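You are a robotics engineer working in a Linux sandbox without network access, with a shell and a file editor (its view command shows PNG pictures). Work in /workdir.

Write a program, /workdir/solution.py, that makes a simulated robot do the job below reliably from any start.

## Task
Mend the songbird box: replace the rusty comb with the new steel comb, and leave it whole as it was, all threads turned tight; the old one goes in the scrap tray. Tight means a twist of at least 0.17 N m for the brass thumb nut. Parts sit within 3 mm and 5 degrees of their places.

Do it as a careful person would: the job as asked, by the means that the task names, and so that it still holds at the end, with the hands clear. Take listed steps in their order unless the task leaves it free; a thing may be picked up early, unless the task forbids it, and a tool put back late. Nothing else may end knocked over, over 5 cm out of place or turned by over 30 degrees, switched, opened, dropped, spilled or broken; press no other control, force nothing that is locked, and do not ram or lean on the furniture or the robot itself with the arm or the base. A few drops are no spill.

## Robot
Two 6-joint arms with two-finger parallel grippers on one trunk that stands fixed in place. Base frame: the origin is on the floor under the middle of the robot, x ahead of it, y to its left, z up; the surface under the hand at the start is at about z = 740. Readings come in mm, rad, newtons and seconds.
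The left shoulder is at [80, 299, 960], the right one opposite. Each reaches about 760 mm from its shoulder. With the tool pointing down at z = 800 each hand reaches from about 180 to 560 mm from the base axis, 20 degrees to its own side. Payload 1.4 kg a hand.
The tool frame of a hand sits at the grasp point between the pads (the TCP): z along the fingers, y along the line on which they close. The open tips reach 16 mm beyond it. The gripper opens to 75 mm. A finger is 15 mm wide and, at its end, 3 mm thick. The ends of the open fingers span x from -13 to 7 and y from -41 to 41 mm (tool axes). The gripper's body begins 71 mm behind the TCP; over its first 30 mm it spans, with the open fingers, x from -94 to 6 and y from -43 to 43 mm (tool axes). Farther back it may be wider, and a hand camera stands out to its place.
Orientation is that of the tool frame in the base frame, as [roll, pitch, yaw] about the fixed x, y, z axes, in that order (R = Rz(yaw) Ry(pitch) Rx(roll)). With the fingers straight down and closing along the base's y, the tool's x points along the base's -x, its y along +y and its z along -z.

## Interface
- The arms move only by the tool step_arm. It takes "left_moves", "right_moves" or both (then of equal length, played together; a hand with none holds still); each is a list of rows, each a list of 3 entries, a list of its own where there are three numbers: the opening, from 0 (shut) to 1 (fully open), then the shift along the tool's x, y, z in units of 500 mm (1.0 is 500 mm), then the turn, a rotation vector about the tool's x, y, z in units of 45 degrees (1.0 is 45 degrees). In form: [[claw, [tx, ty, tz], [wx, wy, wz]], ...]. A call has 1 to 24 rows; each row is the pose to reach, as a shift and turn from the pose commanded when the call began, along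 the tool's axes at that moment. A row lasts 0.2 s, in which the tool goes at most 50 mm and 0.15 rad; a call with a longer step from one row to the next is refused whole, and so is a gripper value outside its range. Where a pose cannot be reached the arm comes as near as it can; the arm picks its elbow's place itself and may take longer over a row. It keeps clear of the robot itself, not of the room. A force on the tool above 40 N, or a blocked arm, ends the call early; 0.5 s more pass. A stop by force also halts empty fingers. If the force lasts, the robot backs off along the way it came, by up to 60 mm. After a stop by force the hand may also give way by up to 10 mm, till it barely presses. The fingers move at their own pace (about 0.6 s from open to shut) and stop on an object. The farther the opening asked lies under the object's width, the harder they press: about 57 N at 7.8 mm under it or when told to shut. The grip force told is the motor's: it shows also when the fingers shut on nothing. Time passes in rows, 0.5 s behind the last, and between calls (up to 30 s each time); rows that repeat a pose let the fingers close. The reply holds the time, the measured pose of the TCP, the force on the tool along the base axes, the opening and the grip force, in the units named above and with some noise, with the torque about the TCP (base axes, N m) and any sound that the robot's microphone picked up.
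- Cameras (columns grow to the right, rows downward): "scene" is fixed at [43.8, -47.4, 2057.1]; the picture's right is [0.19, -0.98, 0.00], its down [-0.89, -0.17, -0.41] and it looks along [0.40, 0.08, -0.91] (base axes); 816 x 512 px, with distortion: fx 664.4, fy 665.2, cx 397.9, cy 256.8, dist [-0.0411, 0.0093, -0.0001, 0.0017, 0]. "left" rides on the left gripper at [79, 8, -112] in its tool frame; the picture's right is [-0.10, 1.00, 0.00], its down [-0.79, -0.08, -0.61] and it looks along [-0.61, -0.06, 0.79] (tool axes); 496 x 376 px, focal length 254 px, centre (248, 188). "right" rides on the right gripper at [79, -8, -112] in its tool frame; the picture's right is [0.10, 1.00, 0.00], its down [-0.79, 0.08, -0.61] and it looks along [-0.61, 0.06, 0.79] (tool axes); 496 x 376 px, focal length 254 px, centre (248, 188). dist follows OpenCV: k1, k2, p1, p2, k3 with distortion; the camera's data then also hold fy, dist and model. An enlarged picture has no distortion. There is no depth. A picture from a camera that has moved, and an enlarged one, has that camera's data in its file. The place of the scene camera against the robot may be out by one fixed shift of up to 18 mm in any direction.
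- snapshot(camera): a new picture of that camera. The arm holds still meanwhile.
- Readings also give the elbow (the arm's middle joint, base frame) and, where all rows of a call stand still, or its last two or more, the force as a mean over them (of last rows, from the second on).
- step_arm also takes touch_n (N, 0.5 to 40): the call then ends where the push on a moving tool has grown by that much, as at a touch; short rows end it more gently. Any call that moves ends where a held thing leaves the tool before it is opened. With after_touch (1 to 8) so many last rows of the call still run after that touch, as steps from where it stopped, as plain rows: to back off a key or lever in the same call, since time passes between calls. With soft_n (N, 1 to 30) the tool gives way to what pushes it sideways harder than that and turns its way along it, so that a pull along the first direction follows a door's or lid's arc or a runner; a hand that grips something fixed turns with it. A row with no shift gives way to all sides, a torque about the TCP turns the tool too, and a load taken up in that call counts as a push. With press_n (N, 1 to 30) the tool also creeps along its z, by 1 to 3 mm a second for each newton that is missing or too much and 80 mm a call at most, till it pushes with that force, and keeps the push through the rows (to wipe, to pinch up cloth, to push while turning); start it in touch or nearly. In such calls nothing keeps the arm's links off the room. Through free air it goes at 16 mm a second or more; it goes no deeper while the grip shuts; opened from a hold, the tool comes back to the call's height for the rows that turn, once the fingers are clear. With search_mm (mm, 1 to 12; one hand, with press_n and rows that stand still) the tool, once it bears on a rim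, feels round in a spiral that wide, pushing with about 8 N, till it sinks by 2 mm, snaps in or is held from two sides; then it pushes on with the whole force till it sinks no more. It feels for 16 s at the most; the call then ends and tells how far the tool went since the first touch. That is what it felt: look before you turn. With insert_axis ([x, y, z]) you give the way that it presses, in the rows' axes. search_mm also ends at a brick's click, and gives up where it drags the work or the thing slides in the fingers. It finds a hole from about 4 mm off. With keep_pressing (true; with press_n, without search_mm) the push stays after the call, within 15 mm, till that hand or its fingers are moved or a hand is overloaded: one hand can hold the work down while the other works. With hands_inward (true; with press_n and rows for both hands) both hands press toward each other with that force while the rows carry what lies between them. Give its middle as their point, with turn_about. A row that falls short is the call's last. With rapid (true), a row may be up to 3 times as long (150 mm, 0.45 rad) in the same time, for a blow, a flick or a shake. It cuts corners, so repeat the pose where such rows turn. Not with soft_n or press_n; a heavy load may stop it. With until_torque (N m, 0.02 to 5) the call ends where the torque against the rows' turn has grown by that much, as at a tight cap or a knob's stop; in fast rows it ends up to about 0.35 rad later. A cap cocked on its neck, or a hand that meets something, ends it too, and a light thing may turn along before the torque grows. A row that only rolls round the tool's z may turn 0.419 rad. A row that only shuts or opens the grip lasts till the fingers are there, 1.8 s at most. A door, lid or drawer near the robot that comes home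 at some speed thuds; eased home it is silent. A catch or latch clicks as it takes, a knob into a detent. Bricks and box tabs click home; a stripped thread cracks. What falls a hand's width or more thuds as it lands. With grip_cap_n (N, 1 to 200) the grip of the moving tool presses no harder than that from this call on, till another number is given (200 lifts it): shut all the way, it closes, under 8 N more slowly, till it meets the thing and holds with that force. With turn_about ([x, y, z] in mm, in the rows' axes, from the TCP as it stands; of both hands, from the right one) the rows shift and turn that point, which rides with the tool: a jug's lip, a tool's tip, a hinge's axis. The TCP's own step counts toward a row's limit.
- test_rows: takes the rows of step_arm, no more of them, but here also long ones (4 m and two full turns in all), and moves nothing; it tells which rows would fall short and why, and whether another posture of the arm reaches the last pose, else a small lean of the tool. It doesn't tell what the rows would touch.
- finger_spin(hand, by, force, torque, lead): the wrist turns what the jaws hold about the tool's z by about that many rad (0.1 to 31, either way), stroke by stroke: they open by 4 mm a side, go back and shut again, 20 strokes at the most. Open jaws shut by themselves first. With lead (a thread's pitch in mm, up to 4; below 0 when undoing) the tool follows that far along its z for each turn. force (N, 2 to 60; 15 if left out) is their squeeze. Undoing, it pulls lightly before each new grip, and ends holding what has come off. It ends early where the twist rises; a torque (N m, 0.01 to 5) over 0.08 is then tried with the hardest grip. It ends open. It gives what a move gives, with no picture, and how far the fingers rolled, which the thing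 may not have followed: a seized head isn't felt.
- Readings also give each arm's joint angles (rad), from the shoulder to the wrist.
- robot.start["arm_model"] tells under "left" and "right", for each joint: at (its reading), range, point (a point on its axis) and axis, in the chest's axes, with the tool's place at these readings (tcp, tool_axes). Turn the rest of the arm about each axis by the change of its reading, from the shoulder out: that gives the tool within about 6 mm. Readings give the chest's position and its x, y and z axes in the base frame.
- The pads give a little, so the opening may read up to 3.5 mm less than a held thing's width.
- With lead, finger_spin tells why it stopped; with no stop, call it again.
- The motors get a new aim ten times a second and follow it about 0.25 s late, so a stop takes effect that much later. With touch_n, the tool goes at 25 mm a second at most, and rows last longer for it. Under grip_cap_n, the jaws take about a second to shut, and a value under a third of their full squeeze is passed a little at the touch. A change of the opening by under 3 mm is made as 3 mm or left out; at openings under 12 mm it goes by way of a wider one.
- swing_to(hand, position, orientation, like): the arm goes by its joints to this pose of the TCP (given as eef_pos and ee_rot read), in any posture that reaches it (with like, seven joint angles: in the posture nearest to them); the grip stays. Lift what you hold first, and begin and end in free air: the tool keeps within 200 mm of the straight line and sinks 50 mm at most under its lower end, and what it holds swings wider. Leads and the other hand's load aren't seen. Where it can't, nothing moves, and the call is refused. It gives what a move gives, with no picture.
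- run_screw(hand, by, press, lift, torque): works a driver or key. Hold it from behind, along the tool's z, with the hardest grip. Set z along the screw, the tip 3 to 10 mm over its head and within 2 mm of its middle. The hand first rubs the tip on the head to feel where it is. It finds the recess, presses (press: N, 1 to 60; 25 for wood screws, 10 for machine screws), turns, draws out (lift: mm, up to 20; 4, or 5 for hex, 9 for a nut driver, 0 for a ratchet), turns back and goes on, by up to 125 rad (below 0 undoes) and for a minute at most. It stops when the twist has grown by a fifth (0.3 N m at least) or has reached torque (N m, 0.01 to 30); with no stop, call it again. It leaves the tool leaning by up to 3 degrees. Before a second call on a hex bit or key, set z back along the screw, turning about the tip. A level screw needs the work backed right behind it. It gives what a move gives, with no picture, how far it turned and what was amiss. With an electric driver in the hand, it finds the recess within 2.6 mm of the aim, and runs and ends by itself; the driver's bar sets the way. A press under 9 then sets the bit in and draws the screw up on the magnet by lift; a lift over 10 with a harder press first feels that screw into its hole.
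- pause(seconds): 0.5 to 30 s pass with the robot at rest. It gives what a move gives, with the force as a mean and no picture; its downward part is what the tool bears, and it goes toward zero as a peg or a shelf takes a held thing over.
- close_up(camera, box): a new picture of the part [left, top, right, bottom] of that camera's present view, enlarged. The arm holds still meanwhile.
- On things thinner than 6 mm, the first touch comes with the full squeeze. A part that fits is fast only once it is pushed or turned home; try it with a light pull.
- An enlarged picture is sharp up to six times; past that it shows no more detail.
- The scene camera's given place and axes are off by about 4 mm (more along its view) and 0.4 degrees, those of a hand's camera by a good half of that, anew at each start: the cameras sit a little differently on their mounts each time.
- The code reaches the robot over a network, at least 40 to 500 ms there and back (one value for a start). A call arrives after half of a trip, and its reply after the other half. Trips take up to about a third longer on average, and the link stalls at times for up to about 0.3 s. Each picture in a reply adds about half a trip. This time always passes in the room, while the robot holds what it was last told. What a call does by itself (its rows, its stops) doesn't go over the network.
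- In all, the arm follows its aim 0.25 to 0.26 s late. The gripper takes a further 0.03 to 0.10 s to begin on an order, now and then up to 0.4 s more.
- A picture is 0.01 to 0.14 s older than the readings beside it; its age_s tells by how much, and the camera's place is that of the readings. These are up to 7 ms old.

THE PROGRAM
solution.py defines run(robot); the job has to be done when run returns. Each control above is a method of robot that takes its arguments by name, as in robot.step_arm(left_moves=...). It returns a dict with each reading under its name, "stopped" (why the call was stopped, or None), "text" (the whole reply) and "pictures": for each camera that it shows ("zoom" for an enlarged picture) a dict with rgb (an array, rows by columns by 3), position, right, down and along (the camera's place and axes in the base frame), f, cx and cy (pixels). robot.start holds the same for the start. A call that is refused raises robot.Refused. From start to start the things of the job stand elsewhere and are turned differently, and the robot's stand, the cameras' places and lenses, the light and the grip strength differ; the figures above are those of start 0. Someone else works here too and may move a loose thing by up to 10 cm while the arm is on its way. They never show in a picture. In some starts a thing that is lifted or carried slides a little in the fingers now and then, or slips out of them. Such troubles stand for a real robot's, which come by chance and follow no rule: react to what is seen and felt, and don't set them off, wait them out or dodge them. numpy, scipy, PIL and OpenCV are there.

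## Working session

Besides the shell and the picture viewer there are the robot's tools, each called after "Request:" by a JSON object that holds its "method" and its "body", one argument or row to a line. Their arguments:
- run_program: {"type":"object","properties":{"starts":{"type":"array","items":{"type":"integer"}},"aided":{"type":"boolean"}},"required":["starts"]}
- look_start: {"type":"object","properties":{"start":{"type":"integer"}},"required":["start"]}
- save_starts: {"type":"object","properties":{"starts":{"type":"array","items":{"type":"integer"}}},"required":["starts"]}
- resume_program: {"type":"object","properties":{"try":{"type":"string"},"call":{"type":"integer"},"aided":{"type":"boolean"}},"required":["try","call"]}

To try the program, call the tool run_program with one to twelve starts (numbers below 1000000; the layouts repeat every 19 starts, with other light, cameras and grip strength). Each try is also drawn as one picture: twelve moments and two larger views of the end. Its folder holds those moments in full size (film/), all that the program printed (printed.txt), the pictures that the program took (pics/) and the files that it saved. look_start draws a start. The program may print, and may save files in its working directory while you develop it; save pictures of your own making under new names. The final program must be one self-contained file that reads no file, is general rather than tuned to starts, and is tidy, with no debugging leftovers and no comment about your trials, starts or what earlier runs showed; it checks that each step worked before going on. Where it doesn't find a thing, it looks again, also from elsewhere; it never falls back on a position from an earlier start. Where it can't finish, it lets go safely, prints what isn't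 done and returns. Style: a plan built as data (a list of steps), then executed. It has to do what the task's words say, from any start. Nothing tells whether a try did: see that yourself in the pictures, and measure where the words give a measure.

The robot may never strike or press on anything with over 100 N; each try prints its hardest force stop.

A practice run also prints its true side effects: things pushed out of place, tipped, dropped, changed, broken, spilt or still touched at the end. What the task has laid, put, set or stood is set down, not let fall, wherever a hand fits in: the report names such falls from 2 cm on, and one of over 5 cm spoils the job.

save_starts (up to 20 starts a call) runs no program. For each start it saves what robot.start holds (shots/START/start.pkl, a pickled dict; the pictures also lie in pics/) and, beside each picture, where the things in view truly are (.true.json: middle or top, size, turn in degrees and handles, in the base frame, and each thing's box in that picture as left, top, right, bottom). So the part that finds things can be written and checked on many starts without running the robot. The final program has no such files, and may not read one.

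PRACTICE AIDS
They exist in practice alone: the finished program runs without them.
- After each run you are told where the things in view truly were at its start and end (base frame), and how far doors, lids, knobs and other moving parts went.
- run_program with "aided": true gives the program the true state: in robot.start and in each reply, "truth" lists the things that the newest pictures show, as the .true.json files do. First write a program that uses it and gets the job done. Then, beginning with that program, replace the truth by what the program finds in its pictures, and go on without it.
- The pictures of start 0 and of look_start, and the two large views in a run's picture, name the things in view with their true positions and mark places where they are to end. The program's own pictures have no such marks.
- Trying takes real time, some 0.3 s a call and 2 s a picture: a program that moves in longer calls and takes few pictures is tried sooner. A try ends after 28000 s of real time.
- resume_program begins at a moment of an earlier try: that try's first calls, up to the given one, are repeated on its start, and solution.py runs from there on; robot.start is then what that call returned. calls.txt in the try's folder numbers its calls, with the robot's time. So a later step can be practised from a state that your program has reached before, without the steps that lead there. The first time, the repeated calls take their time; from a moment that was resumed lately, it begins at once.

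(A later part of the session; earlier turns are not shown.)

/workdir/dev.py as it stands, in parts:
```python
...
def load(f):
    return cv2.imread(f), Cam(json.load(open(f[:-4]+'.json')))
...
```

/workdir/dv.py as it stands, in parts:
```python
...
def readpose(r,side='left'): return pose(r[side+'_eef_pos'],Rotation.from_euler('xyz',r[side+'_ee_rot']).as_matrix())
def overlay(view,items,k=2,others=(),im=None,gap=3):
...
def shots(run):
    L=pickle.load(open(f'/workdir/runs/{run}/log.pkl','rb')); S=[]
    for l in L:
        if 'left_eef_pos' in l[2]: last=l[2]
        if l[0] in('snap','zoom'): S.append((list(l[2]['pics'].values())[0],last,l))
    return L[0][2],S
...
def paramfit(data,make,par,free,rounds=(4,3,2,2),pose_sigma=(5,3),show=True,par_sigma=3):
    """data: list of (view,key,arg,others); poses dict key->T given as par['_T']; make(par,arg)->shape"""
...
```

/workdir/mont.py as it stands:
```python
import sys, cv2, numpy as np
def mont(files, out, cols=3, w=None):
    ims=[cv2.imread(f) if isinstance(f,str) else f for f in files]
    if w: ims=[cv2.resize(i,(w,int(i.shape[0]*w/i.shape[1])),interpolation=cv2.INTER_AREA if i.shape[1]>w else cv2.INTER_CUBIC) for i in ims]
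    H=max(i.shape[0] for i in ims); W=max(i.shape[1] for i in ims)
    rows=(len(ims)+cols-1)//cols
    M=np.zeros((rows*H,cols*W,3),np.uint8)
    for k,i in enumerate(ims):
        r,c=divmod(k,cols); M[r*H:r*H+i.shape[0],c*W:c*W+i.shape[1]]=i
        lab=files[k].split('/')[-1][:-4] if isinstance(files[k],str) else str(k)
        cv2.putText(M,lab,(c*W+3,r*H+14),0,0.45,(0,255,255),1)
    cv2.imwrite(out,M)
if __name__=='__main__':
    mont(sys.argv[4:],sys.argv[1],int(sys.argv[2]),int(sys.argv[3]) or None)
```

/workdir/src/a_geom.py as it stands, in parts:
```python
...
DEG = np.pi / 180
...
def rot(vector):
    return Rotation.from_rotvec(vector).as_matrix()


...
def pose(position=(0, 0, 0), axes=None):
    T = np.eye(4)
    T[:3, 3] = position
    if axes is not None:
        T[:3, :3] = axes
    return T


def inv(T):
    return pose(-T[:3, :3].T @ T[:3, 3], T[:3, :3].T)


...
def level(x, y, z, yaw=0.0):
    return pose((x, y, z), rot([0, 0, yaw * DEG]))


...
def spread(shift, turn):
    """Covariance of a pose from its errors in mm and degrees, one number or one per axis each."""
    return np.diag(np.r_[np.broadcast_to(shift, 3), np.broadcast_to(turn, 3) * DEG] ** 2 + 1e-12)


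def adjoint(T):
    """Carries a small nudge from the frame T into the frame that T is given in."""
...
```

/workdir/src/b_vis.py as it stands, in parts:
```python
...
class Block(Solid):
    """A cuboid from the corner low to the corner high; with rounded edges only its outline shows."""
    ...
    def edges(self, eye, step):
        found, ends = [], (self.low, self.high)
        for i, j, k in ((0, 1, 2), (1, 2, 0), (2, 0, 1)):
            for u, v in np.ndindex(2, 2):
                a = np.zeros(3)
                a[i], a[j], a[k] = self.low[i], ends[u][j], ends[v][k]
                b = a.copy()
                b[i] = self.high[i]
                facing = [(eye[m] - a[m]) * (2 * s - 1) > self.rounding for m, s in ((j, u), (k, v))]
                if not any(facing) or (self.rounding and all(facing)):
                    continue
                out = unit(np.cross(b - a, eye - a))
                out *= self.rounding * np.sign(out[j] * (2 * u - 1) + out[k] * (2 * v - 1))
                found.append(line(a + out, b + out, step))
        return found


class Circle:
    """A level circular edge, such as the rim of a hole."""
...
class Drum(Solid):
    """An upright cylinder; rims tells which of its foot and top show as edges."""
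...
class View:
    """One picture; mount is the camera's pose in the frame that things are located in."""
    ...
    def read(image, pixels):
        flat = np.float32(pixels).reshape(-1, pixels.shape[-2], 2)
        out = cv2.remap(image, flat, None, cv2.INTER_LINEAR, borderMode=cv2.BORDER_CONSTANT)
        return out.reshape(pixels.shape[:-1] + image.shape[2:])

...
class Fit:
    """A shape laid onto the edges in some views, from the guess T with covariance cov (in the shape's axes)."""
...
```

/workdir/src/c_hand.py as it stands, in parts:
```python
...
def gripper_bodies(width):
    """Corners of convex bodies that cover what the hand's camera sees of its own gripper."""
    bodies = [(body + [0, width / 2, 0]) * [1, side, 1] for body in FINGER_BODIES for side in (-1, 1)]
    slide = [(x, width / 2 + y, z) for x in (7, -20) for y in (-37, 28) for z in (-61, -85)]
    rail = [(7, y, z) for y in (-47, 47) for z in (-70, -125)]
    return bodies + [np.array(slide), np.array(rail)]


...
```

View /workdir/v/a.png

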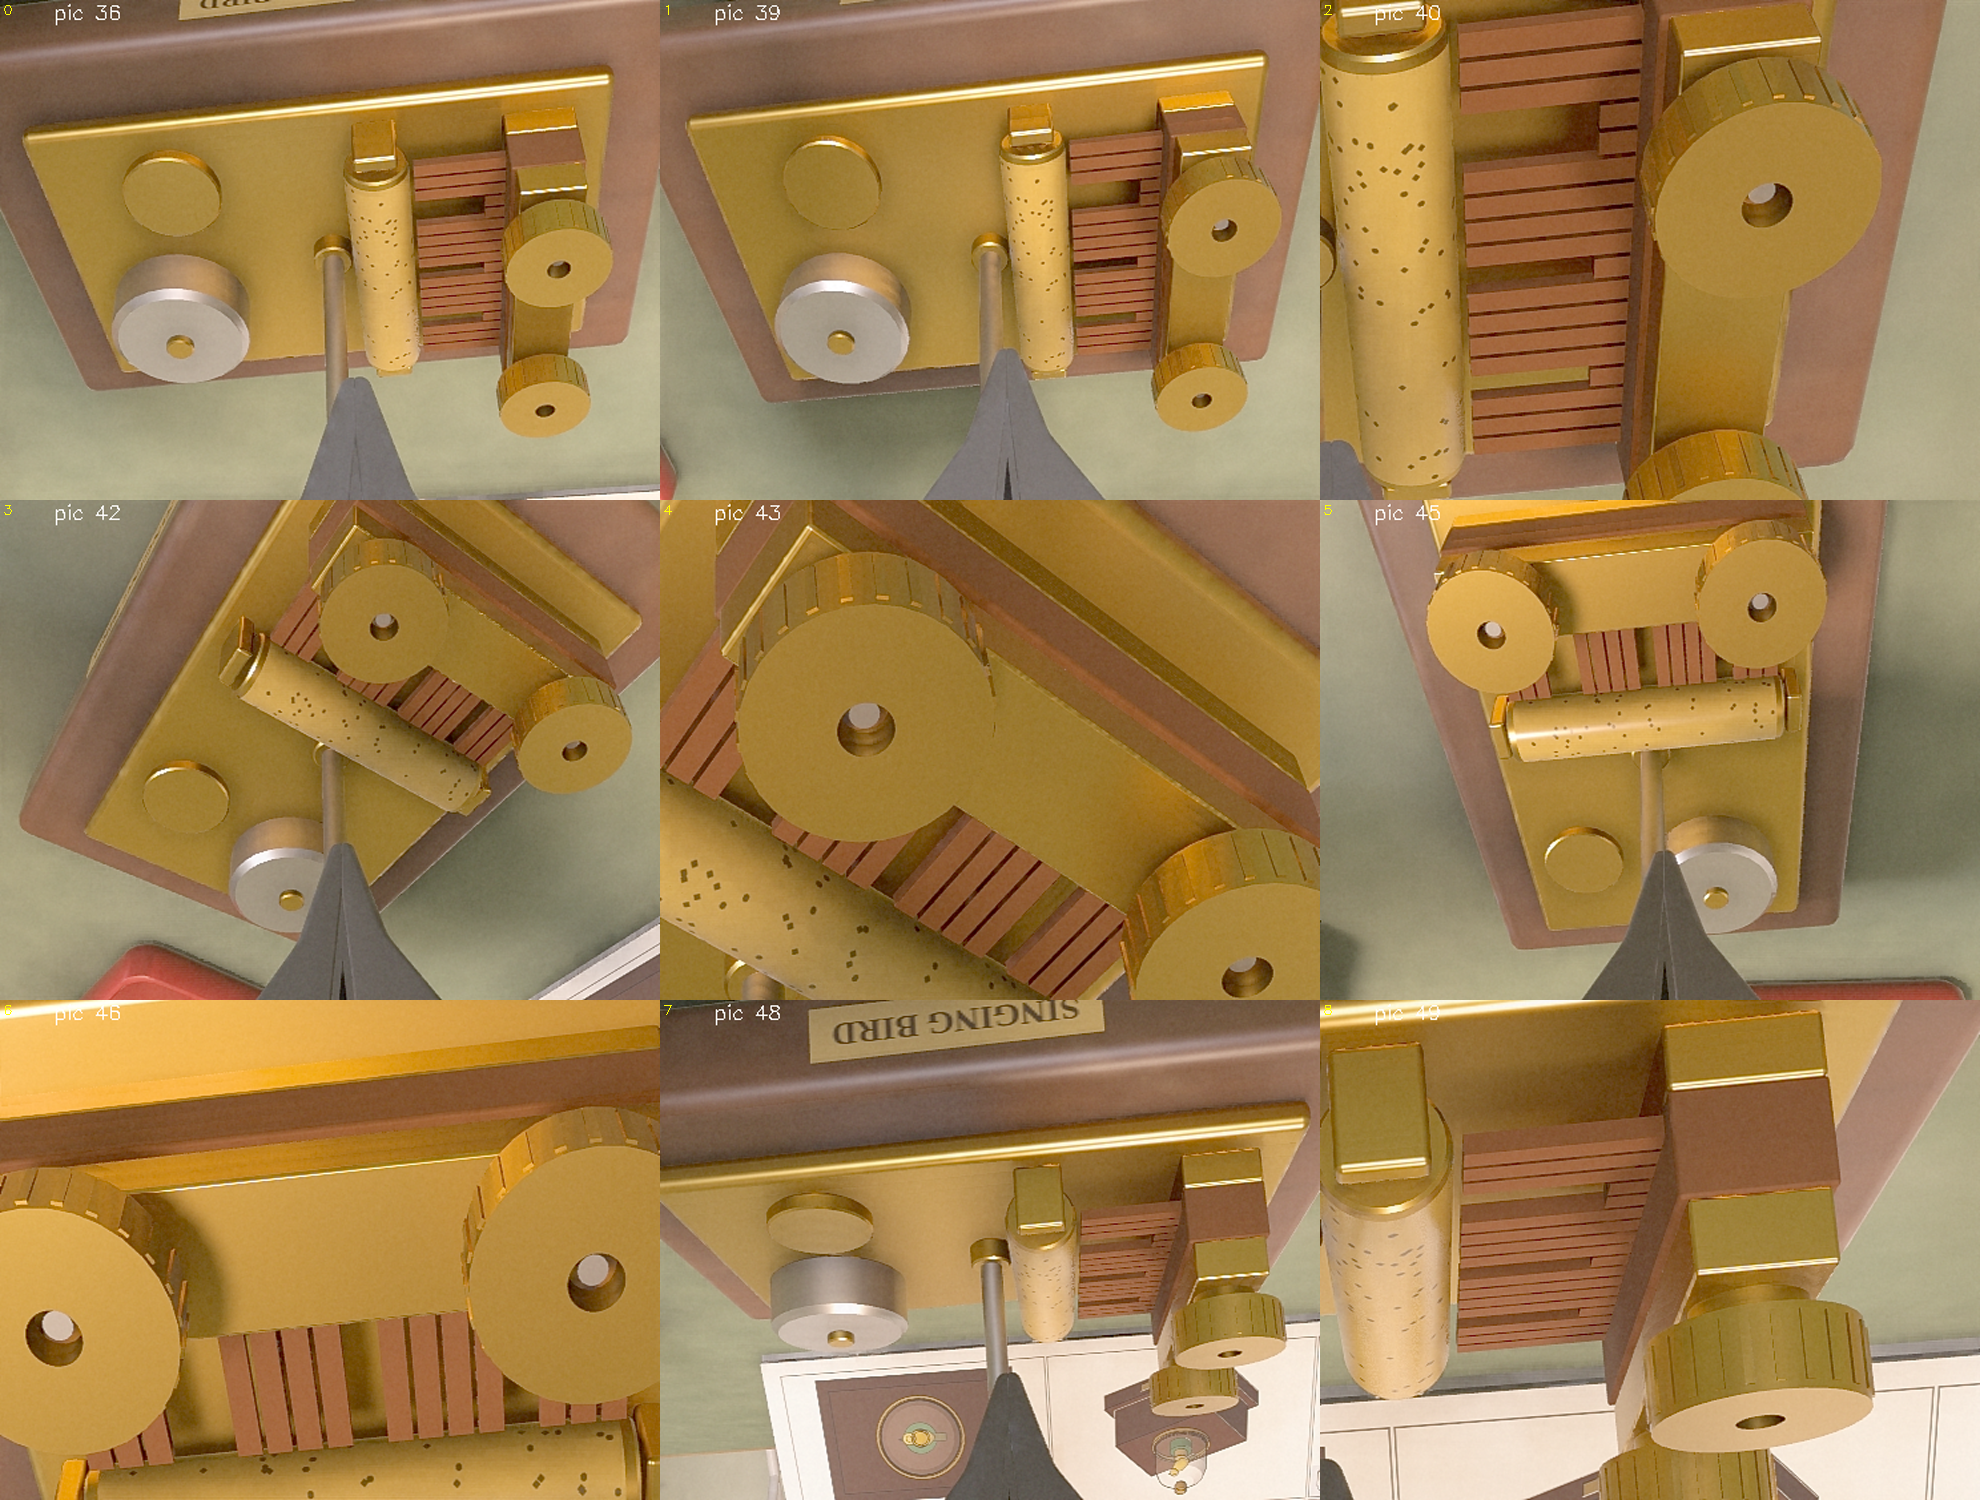

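```bash
cd /workdir
python3 - <<'EOF'
s=open('src/b_vis.py').read()
s=s.replace("if not any(facing) or (self.rounding and all(facing)):","if not any(facing) or (self.rounding and all(facing)) or b[i] - a[i] < 1:")
open('src/b_vis.py','w').write(s)
EOF
cat > inner.py <<'EOF'
from dv import *
st,S=shots('008_start0')
M=pickle.load(open('runs/008_start0/state.pkl','rb'))['mount']
def make(p,_=0):
    g=lambda k:p[k]
    return [Block((-64,-93,0),(64,93,26),p['rnd']),Block((-p['px'],-p['py'],26),(p['px'],p['py'],p['pz'])),
      Block((-p['dx'],p['dy0'],p['pz']),(p['dx'],p['dy1'],41)),Block((-39,p['cy0'],41),(39,p['cy1'],54)),Block((-p['tx'],p['ty'],p['tz0']),(p['tx'],p['cy0'],p['tz1'])),
      Block((-39,48,54),(39,64,63)),*[q for x in(-27,27) for q in (Drum(x,56,p['nz'],77,p['nr']),Drum(x,56,63,p['nz'],p['nc']),Circle(x,56,77,p['nh']))],
      Block((-p['bx'],p['by']-p['br'],p['bz']-p['br']),(p['bx'],p['by']+p['br'],p['bz']+p['br']),p['br']-0.01),
      Drum(0,0,p['pz'],121,p['por']),Drum(p['sx'],p['sy'],p['pz'],p['sz'],p['sr']),Drum(p['wx'],p['wy'],p['pz'],p['wz'],p['wr'])]
par=dict(rnd=5,px=46,py=75,pz=30,dx=39,dy0=47,dy1=65,cy0=47,cy1=65,tx=35,ty=24,tz0=43,tz1=46,nz=68,nr=12.2,nc=7,nh=2.6,bx=36,by=14,bz=43,br=8,por=3,sx=15,sy=-45,sz=48,sr=17,wx=-22,wy=-42,wz=33,wr=12,_T={})
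data=[]
for i in range(35,53,3):
    r=S[i][1]; vs=[View(S[j][0],M,gripper_bodies(0)) for j in(i,i+1,i+2)]
    T=inv(readpose(r)@pose((0,0,0),rot([0,0,-6.5*DEG])))@level(530,190,740); A=adjoint(inv(T)@pose((0,0,-100)))
    m=make(par); F=Fit(vs[:1],[m[0]]+m[5:12],T,A@spread(4,1.5)@A.T,[(m,T)]); par['_T'][i]=F.T; data+=[(v,i,0,()) for v in vs]
paramfit([d for k,d in enumerate(data) if k%3==0],make,par,[k for k in par if k!='_T'],rounds=(8,6,4,3),pose_sigma=(1,0.4))
paramfit(data,make,par,[k for k in par if k!='_T'],rounds=(8,6,4,3,2))
mont([overlay(v,[(make(par),par['_T'][k])],k=2) for v,k,_,_ in (data[4],data[7],data[13],data[16])],'v/a.png',2)
EOF
python3 inner.py
```

```text
share 0.68 rnd=6.02(0.28) px=45.78(0.10) py=74.53(0.12) pz=32.25(0.16) dx=38.59(0.31) dy0=49.36(0.28) dy1=64.80(0.14) cy0=47.59(0.15) cy1=64.72(0.14) tx=34.85(0.29) ty=22.79(0.16) tz0=44.45(0.52) tz1=44.38(0.31) nz=67.19(0.31) nr=12.52(0.08) nc=7.02(0.77) nh=2.44(0.15) bx=36.00(3.00) by=14.41(0.15) bz=43.55(0.38) br=8.35(0.12) por=2.94(0.17) sx=16.41(0.25) sy=-47.13(0.20) sz=46.61(0.31) sr=19.97(0.13) wx=-25.35(0.26) wy=-40.49(0.23) wz=36.04(0.39) wr=12.38(0.15)
share 0.6 rnd=5.51(0.07) px=45.24(0.03) py=74.44(0.03) pz=32.41(0.04) dx=38.57(0.06) dy0=49.54(0.06) dy1=64.96(0.02) cy0=47.01(0.02) cy1=64.95(0.02) tx=34.80(0.03) ty=22.71(0.02) tz0=44.48(0.04) tz1=44.49(0.03) nz=66.95(0.03) nr=12.52(0.01) nc=6.99(0.07) nh=2.78(0.02) bx=36.00(3.00) by=14.42(0.02) bz=42.96(0.05) br=8.40(0.01) por=3.01(0.03) sx=16.18(0.08) sy=-47.26(0.06) sz=46.81(0.09) sr=20.06(0.04) wx=-25.90(0.07) wy=-40.24(0.06) wz=36.90(0.10) wr=12.50(0.04)
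```

View /workdir/v/a.png

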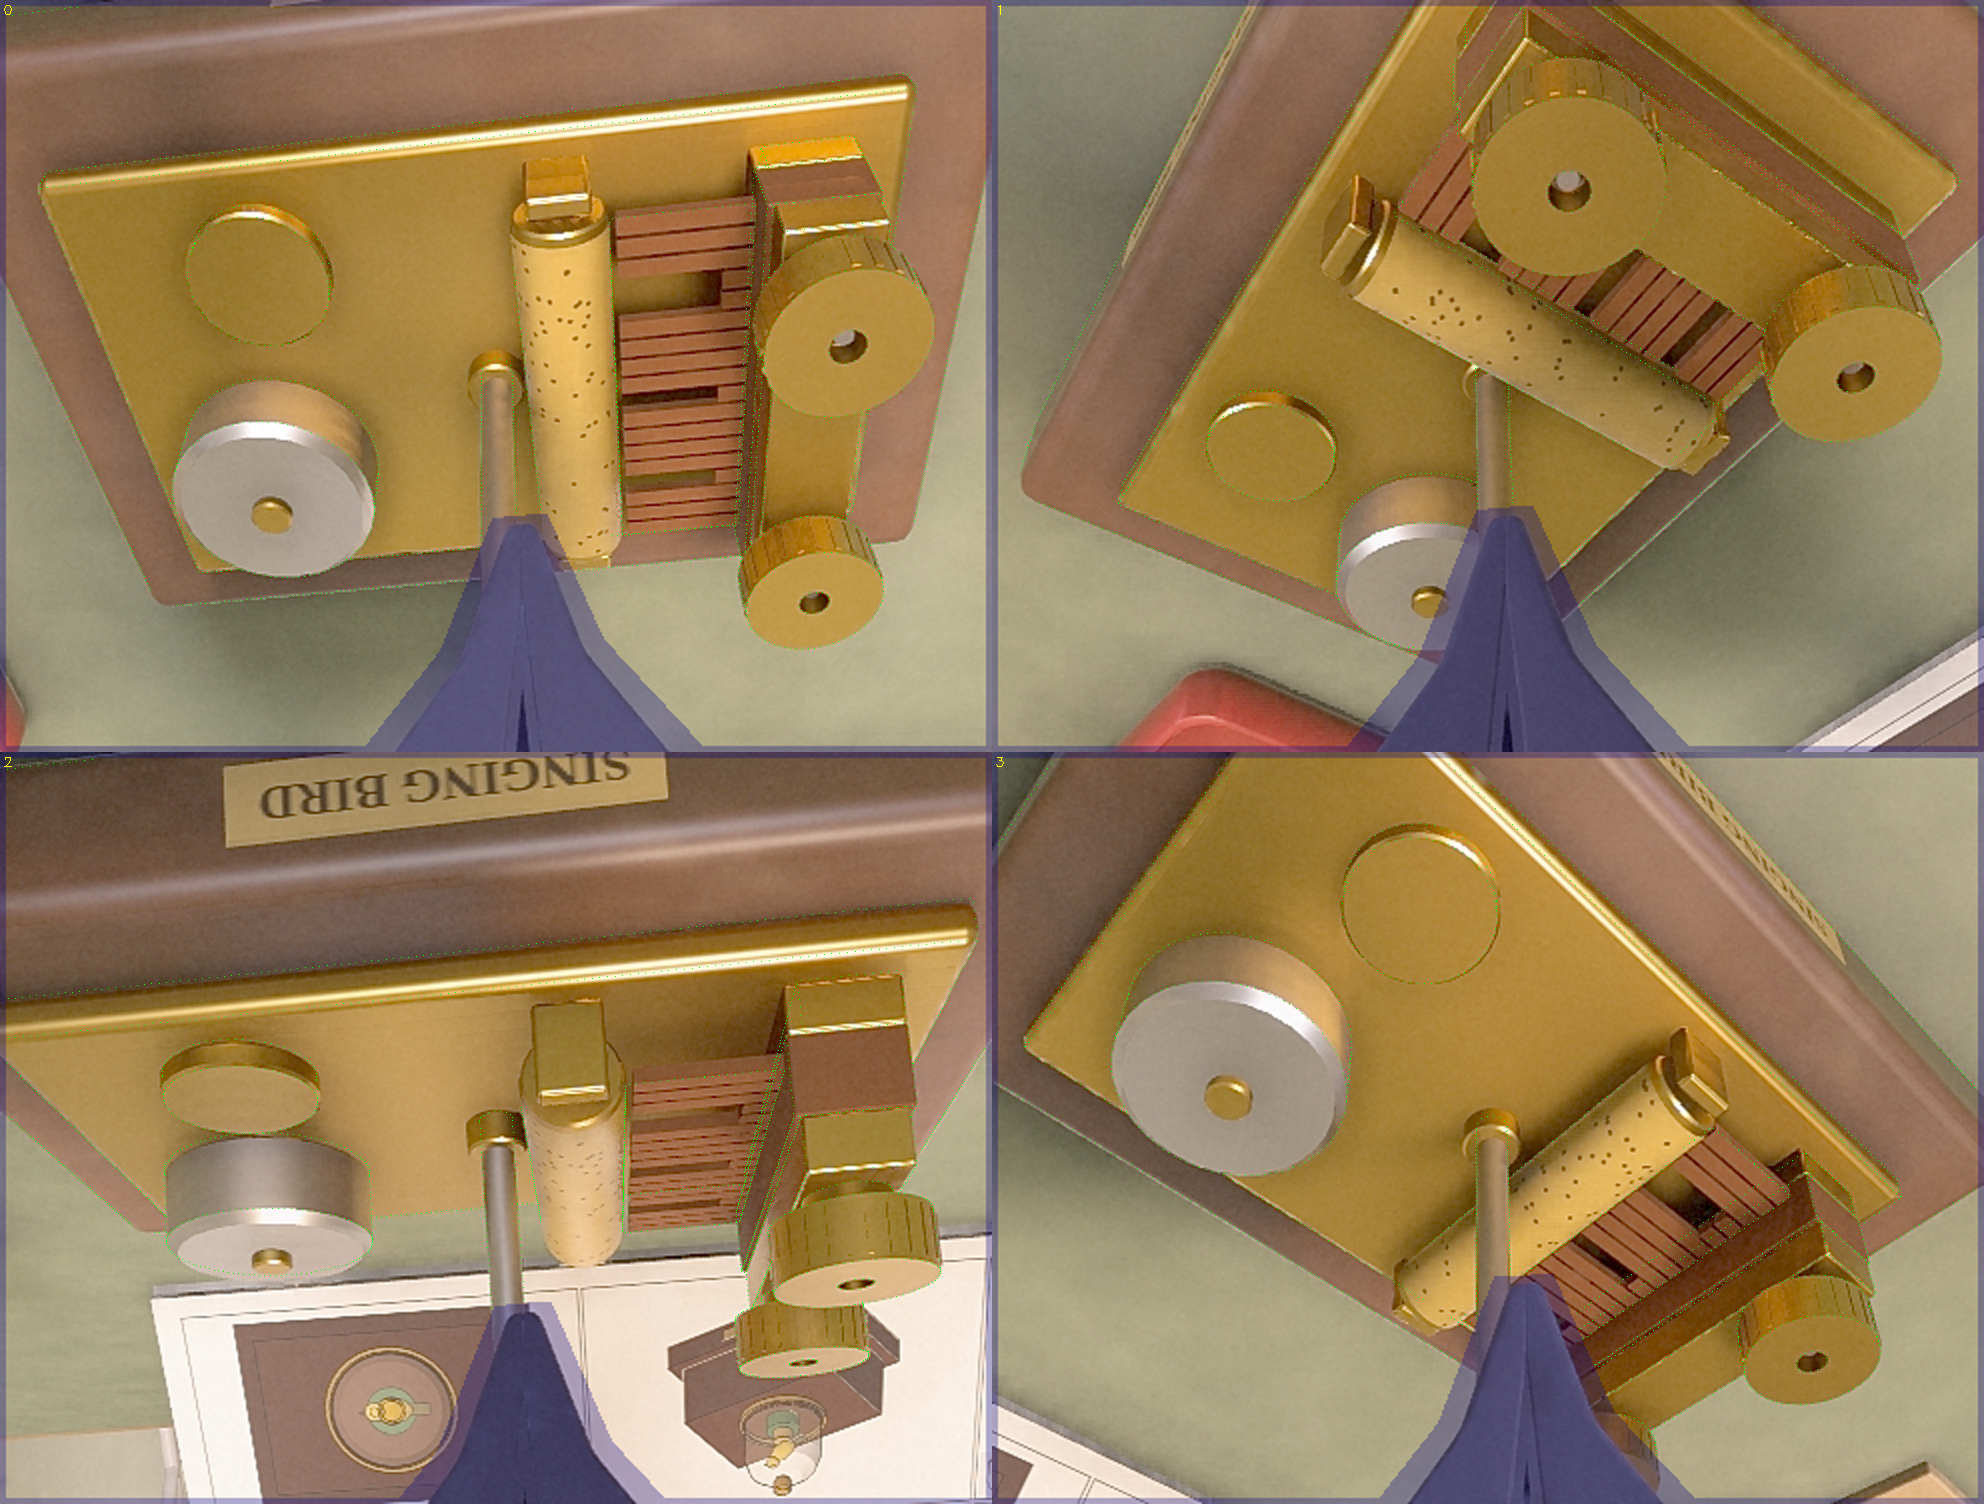

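```bash
cd /workdir && ls && wc -l src/* && cat src/a_geom.py src/b_vis.py
```

```text
cal1.pkl
cal1.py
cal2.py
dev.py
dv.py
e3.py
exp1.py
exp2.py
fing.py
fing2.py
inner.py
kin.py
lastpics.py
mont.py
pics
runs
shots
solution.py
src
start0
v
   88 src/a_geom.py
  286 src/b_vis.py
  232 src/c_hand.py
   29 src/z_dev.py
  635 total
import re

import cv2
import numpy as np
from scipy.optimize import least_squares
from scipy.spatial import ConvexHull
from scipy.spatial.transform import Rotation

DEG = np.pi / 180


# ---------------------------------------------------------------- poses

def rot(vector):
    return Rotation.from_rotvec(vector).as_matrix()


def rotvec(matrix):
    return Rotation.from_matrix(matrix[:3, :3]).as_rotvec()


def pose(position=(0, 0, 0), axes=None):
    T = np.eye(4)
    T[:3, 3] = position
    if axes is not None:
        T[:3, :3] = axes
    return T


def inv(T):
    return pose(-T[:3, :3].T @ T[:3, 3], T[:3, :3].T)


def apply(T, points):
    return np.asarray(points, float) @ T[:3, :3].T + T[:3, 3]


def nudge(x):
    """The pose for a shift x[:3] and a rotation vector x[3:]."""
    return pose(x[:3], rot(x[3:]))


def as_nudge(T):
    return np.r_[T[:3, 3], rotvec(T)]


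def level(x, y, z, yaw=0.0):
    return pose((x, y, z), rot([0, 0, yaw * DEG]))


def heading(T):
    return np.arctan2(T[1, 0] - T[0, 1], T[0, 0] + T[1, 1]) / DEG


def lean(T):
    return np.arccos(np.clip(T[2, 2], -1, 1)) / DEG


def wrap(degrees, period=360.0):
    return (degrees + period / 2) % period - period / 2


def raised(T, height):
    return pose((0, 0, height)) @ T


def tool(position=(0, 0, 0), yaw=0.0, pitch=0.0):
    """A hand that faces along yaw, its fingers swung forward from straight down by pitch."""
    return pose(position, rot([0, 0, yaw * DEG]) @ rot([0, -pitch * DEG, 0]) @ np.diag([-1.0, 1, -1]))


def unit(v):
    return v / np.linalg.norm(v, axis=-1, keepdims=True)


def spread(shift, turn):
    """Covariance of a pose from its errors in mm and degrees, one number or one per axis each."""
    return np.diag(np.r_[np.broadcast_to(shift, 3), np.broadcast_to(turn, 3) * DEG] ** 2 + 1e-12)


def adjoint(T):
    """Carries a small nudge from the frame T into the frame that T is given in."""
    A = np.zeros((6, 6))
    A[:3, :3] = A[3:, 3:] = T[:3, :3]
    A[:3, 3:] = np.cross(T[:3, 3], T[:3, :3].T).T
    return A


# ---------------------------------------------------------------- shapes

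def line(a, b, step):
    a, b = np.asarray(a, float), np.asarray(b, float)
    n = max(2, int(np.linalg.norm(b - a) / step))
    share = (np.arange(n)[:, None] + 0.5) / n
    return a + share * (b - a), np.tile(unit(b - a), (n, 1))


class Solid:
    """A convex body. It hides what lies behind it and shows no edges."""

    def __init__(self, corners):
        self.corners = np.asarray(corners, float)
        self.planes = np.unique(np.round(ConvexHull(self.corners).equations, 6), axis=0)

    def edges(self, eye, step):
        return []

    def hides(self, eye, points):
        start = self.planes[:, :3] @ eye + self.planes[:, 3] + 0.12
        slope = (points - eye) @ self.planes[:, :3].T
        with np.errstate(divide="ignore", invalid="ignore"):
            t = -start / slope
        enter = np.where(slope < 0, t, 0).max(axis=1)
        leave = np.where(slope >= 0, t, 1).min(axis=1)
        return enter < np.minimum(leave, 1)


class Block(Solid):
    """A cuboid from the corner low to the corner high; with rounded edges only its outline shows."""

    def __init__(self, low, high, rounding=0.0):
        self.low, self.high = np.array(low, float) + rounding, np.array(high, float) - rounding
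        self.rounding = rounding
        corners = [[(self.low, self.high)[(k >> i) & 1][i] for i in range(3)] for k in range(8)]
        if rounding:
            ways = unit(np.array([w for w in np.ndindex(3, 3, 3) if w != (1, 1, 1)]) - 1.0)
            corners = [c + rounding * w for c in np.array(corners) for w in ways]
        super().__init__(corners)

    def edges(self, eye, step):
        found, ends = [], (self.low, self.high)
        for i, j, k in ((0, 1, 2), (1, 2, 0), (2, 0, 1)):
            for u, v in np.ndindex(2, 2):
                a = np.zeros(3)
                a[i], a[j], a[k] = self.low[i], ends[u][j], ends[v][k]
                b = a.copy()
                b[i] = self.high[i]
                facing = [(eye[m] - a[m]) * (2 * s - 1) > self.rounding for m, s in ((j, u), (k, v))]
                if not any(facing) or (self.rounding and all(facing)) or b[i] - a[i] < 1:
                    continue
                out = unit(np.cross(b - a, eye - a))
                out *= self.rounding * np.sign(out[j] * (2 * u - 1) + out[k] * (2 * v - 1))
                found.append(line(a + out, b + out, step))
        return found


class Circle:
    """A level circular edge, such as the rim of a hole."""

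    def __init__(self, x, y, z, radius):
        self.centre, self.radius = np.array([x, y, z], float), radius
        self.corners = self.edges(None, radius / 2)[0][0]

    def edges(self, eye, step):
        a = np.linspace(0, 2 * np.pi, max(12, int(2 * np.pi * self.radius / step)), endpoint=False)
        out = np.c_[np.cos(a), np.sin(a), 0 * a]
        return [(self.centre + self.radius * out, np.cross([0, 0, 1], out))]

    def hides(self, eye, points):
        return np.zeros(len(points), bool)


class Drum(Solid):
    """An upright cylinder; rims tells which of its foot and top show as edges."""

    def __init__(self, x, y, foot, top, radius, rims=(True, True), sides=True):
        self.rims = [Circle(x, y, z, radius) for z in (foot, top)]
        self.shown, self.sides, self.radius = rims, sides, radius
        super().__init__(np.vstack([rim.edges(None, radius / 5)[0][0] for rim in self.rims]))

    def edges(self, eye, step):
        found = [rim.edges(eye, step)[0] for rim, shown in zip(self.rims, self.shown) if shown]
        away = (eye - self.rims[0].centre)[:2]
        distance = np.linalg.norm(away)
        if self.sides and distance > 1.5 * self.radius:
            for sign in (-1, 1):
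                a = np.arctan2(away[1], away[0]) + sign * np.arccos(self.radius / distance)
                out = self.radius * np.array([np.cos(a), np.sin(a), 0])
                found.append(line(self.rims[0].centre + out, self.rims[1].centre + out, step))
        return found


class Lines:
    """Straight edges given by their ends."""

    def __init__(self, *ends):
        self.ends = np.array(ends, float)
        self.corners = self.ends.reshape(-1, 3)

    def edges(self, eye, step):
        return [line(a, b, step) for a, b in self.ends]

    def hides(self, eye, points):
        return np.zeros(len(points), bool)


# ---------------------------------------------------------------- pictures

class View:
    """One picture; mount is the camera's pose in the frame that things are located in."""

    def __init__(self, picture, mount, blockers=()):
        self.rgb, self.mount = picture["rgb"], mount
        self.f, self.centre = float(picture["f"]), np.array([picture["cx"], picture["cy"]]) - 0.5
        self.size = np.array(self.rgb.shape[1::-1])
        self.tone = np.log(cv2.GaussianBlur(self.rgb.astype(np.float32), (0, 0), 0.7) + 12)
        self.free = np.ones(self.rgb.shape[:2], np.uint8)
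        for corners in blockers:
            cv2.fillConvexPoly(self.free, cv2.convexHull(np.int32(self.pixels(corners))), 0)
        self.free = cv2.erode(self.free, np.ones((7, 7), np.uint8), borderValue=0)
        self.cache = {}

    def pixels(self, points):
        local = apply(inv(self.mount), points)
        return local[..., :2] / np.maximum(local[..., 2:], 1) * self.f + self.centre

    def rays(self, pixels):
        pixels = np.asarray(pixels, float)
        local = np.concatenate([(pixels - self.centre) / self.f, np.ones(pixels.shape[:-1] + (1,))], -1)
        return local @ self.mount[:3, :3].T

    def on_plane(self, pixels, frame):
        """Where the pixels meet the xy plane of frame, in that frame."""
        eye = apply(inv(frame), self.mount[:3, 3])
        rays = self.rays(pixels) @ frame[:3, :3]
        return eye - rays * eye[2] / np.minimum(rays[..., 2:], -1e-3)

    @staticmethod
    def read(image, pixels):
        flat = np.float32(pixels).reshape(-1, pixels.shape[-2], 2)
        out = cv2.remap(image, flat, None, cv2.INTER_LINEAR, borderMode=cv2.BORDER_CONSTANT)
        return out.reshape(pixels.shape[:-1] + image.shape[2:])

    def shows(self, pixels):
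        return self.read(self.free * np.float32(1), pixels) > 0.99

    def flow(self, blur):
        """Edge direction as a doubled angle, of length 1 at a clear edge and near 0 in clutter."""
        if 0 not in self.cache:
            gx, gy = (cv2.Sobel(self.tone, cv2.CV_32F, i, 1 - i) / 8 for i in (1, 0))
            xx, yy, xy = (cv2.GaussianBlur((a * b).sum(2), (0, 0), 0.8) for a, b in ((gx, gx), (gy, gy), (gx, gy)))
            self.grain = np.sqrt(np.percentile((xx + yy)[self.free > 0], 35)) if self.free.any() else 1.0
            scale = self.free / (xx + yy + (2.5 * self.grain) ** 2 + 1e-4)
            self.cache[0] = np.float32(np.dstack([(xx - yy) * scale, 2 * xy * scale]))
        if blur not in self.cache:
            self.cache[blur] = cv2.GaussianBlur(self.cache[0], (0, 0), blur) * np.float32(max(1, blur / 1.6))
        return self.cache[blur]


class Marks:
    """Points on the edges of a shape that a view would show, were the shape at T."""

    def __init__(self, view, shape, T, others, gap):
        self.view = view
        eye = apply(inv(T), view.mount[:3, 3])
        middle = np.vstack([part.corners for part in shape]).mean(axis=0)
        step = gap * np.linalg.norm(eye - middle) / view.f
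        edges = [edge for part in shape for edge in part.edges(eye, step)]
        points, along = (np.vstack([edge[i] for edge in edges]) for i in (0, 1))
        edge_of = np.concatenate([np.full(len(edge[0]), i) for i, edge in enumerate(edges)])
        keep = np.ones(len(points), bool)
        for other, place in [(shape, T), *others]:
            to_other = inv(place) @ T
            for part in other:
                keep &= ~part.hides(apply(to_other, eye), apply(to_other, points))
        pixels = view.pixels(apply(T, points))
        way = view.pixels(apply(T, points + 0.1 * step * along)) - pixels
        keep &= view.shows(pixels) & (np.linalg.norm(way, axis=1) > 0.02 * gap)
        self.points, self.edge_of, self.way = points[keep], edge_of[keep], unit(way[keep])
        self.normal = self.way[:, ::-1] * [-1, 1]

    def support(self, T, nudges, blur):
        """For each nudge of T, how well edges in the picture run under the points (a sum)."""
        if not len(self.points):
            return np.zeros(len(nudges))
        local = inv(self.view.mount) @ T
        axes = np.float32(local[:3, :3] @ rot(nudges[:, 3:]))
        moved = np.float32(self.points) @ axes.transpose(0, 2, 1) + np.float32(apply(local, nudges[:, :3]))[:, None]
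        pixels = moved[..., :2] / np.maximum(moved[..., 2:], 1) * self.view.f + self.view.centre
        nx, ny = self.normal.T
        doubled = np.float32(np.c_[nx * nx - ny * ny, 2 * nx * ny])
        return self.view.read(self.view.flow(blur), pixels).reshape(len(nudges), -1) @ doubled.ravel()

    def measure(self, T, reach):
        """The way to the nearest clear edge across each point, its weight, and its slope by a nudge of T."""
        view = self.view
        view.flow(0)
        pixels = view.pixels(apply(T, self.points))
        across = np.arange(-reach - 2, reach + 2.01, 0.5)
        grid = pixels[:, None] + across[:, None] * self.normal[:, None]
        profile = sum(view.read(view.tone, grid + k * self.way[:, None]) for k in (-1.5, 0, 1.5)) / 3
        free = view.shows(grid)
        slope = (profile[:, 2:] - profile[:, :-2]) * (free[:, 2:] & free[:, :-2])[..., None]
        joined = (self.edge_of[1:] == self.edge_of[:-1]) & ((self.way[1:] * self.way[:-1]).sum(1) > 0.98)
        pooled, count = slope.copy(), np.ones(len(slope))
        for here, there in ((slice(1, None), slice(None, -1)), (slice(None, -1), slice(1, None))):
            pooled[here] += slope[there] * joined[:, None, None]
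            count[here] += joined
        strength = np.linalg.norm(pooled, axis=2) / count[:, None]
        before, here, after = strength[:, :-2], strength[:, 1:-1], strength[:, 2:]
        clear = here ** 2 / (here ** 2 + (1.5 * view.grain) ** 2 + 4e-5)
        merit = ((here > before) & (here >= after)) * clear * here ** 0.3 * np.exp(-(across[2:-2] / reach) ** 2)
        at = np.arange(len(merit)), merit.argmax(axis=1)
        bend = np.minimum(before[at] - 2 * here[at] + after[at], -1e-9)
        offset = across[2:-2][at[1]] + np.clip(0.25 * (before[at] - after[at]) / bend, -0.5, 0.5)
        weight = clear[at] ** 2 * (merit[at] > 0)
        rates = [((view.pixels(apply(T @ nudge(1e-4 * e), self.points)) - pixels) * self.normal).sum(1) * 1e4
                 for e in np.eye(6)]
        return offset, weight, np.array(rates).T


class Fit:
    """A shape laid onto the edges in some views, from the guess T with covariance cov (in the shape's axes)."""

    def __init__(self, views, shape, T, cov, others=(), search=True):
        self.views, self.shape, self.others = views, shape, others
        self.guess, self.prior = T, np.linalg.inv(cov)
        self.T, self.cov, self.score, self.share, self.count = T, cov, 0.0, 0.0, 0
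        starts = self.search(cov) if search else [T]
        results = [result for result in map(self.refine, starts) if result]
        if results:
            self.score, self.share, self.count, self.T, self.cov = max(results, key=lambda result: result[0])

    def marks(self, T, gap):
        found = [Marks(view, self.shape, T, self.others, gap) for view in self.views]
        return [marks for marks in found if len(marks.points) > 2]

    def search(self, cov):
        """A few distinct poses with good support, by sampling round the guess ever more finely."""
        marks = self.marks(self.guess, 5)
        if not marks:
            return []
        rates = np.vstack([m.measure(self.guess, 1)[2] for m in marks])
        metric = rates.T @ rates / len(rates)
        blur = float(np.clip(np.sqrt(np.trace(metric @ cov)) / 3, 1, 8))
        random = np.random.default_rng(0)
        pool = np.vstack([np.zeros(6), random.normal(size=(2500, 6)) @ np.linalg.cholesky(cov).T * 1.2])
        for last in (False, False, False, False, True):
            value = sum(m.support(self.guess, pool, round(blur, 1)) for m in marks)
            value -= 0.002 * len(rates) * np.einsum("ni,ij,nj->n", pool, self.prior, pool)
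            if last:
                break
            step = np.linalg.cholesky(np.linalg.inv(2 * self.prior + metric / (0.6 * blur) ** 2))
            best = self.distinct(pool, value, metric, 0.7 * blur, 24)
            pool = np.vstack([best, np.repeat(best, 50, axis=0) + random.normal(size=(50 * len(best), 6)) @ step.T])
            blur = max(1.0, blur * 0.62)
        return [self.guess @ nudge(x) for x in self.distinct(pool, value, metric, 2.0, 3)]

    @staticmethod
    def distinct(pool, value, metric, apart, count):
        pool, chosen = pool[np.argsort(-value)[:600]], []
        while len(pool) and len(chosen) < count:
            chosen.append(pool[0])
            pool = pool[np.einsum("ni,ij,nj->n", pool - pool[0], metric, pool - pool[0]) > apart ** 2]
        return np.array(chosen)

    def refine(self, T):
        for reach in (4, 3, 2, 2):
            marks = self.marks(T, 3)
            if not marks:
                return None
            offset, weight, rates = (np.concatenate(x) for x in zip(*(m.measure(T, reach) for m in marks)))
            away, x = as_nudge(inv(self.guess) @ T), np.zeros(6)
            for _ in range(6):
                miss = offset - rates @ x
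                w = 0.3 * weight / (1 + (miss / (0.35 * reach)) ** 2) ** 2
                info = rates.T @ (rates * w[:, None]) + self.prior
                x = np.linalg.solve(info, rates.T @ (w * offset) - self.prior @ away)
            T = T @ nudge(x)
        hits = (weight * np.exp(-(miss / 0.8) ** 2)).sum()
        away = as_nudge(inv(self.guess) @ T)
        return hits - 0.25 * len(miss) - 0.5 * away @ self.prior @ away, hits / len(miss), len(miss), T, np.linalg.inv(info)
```

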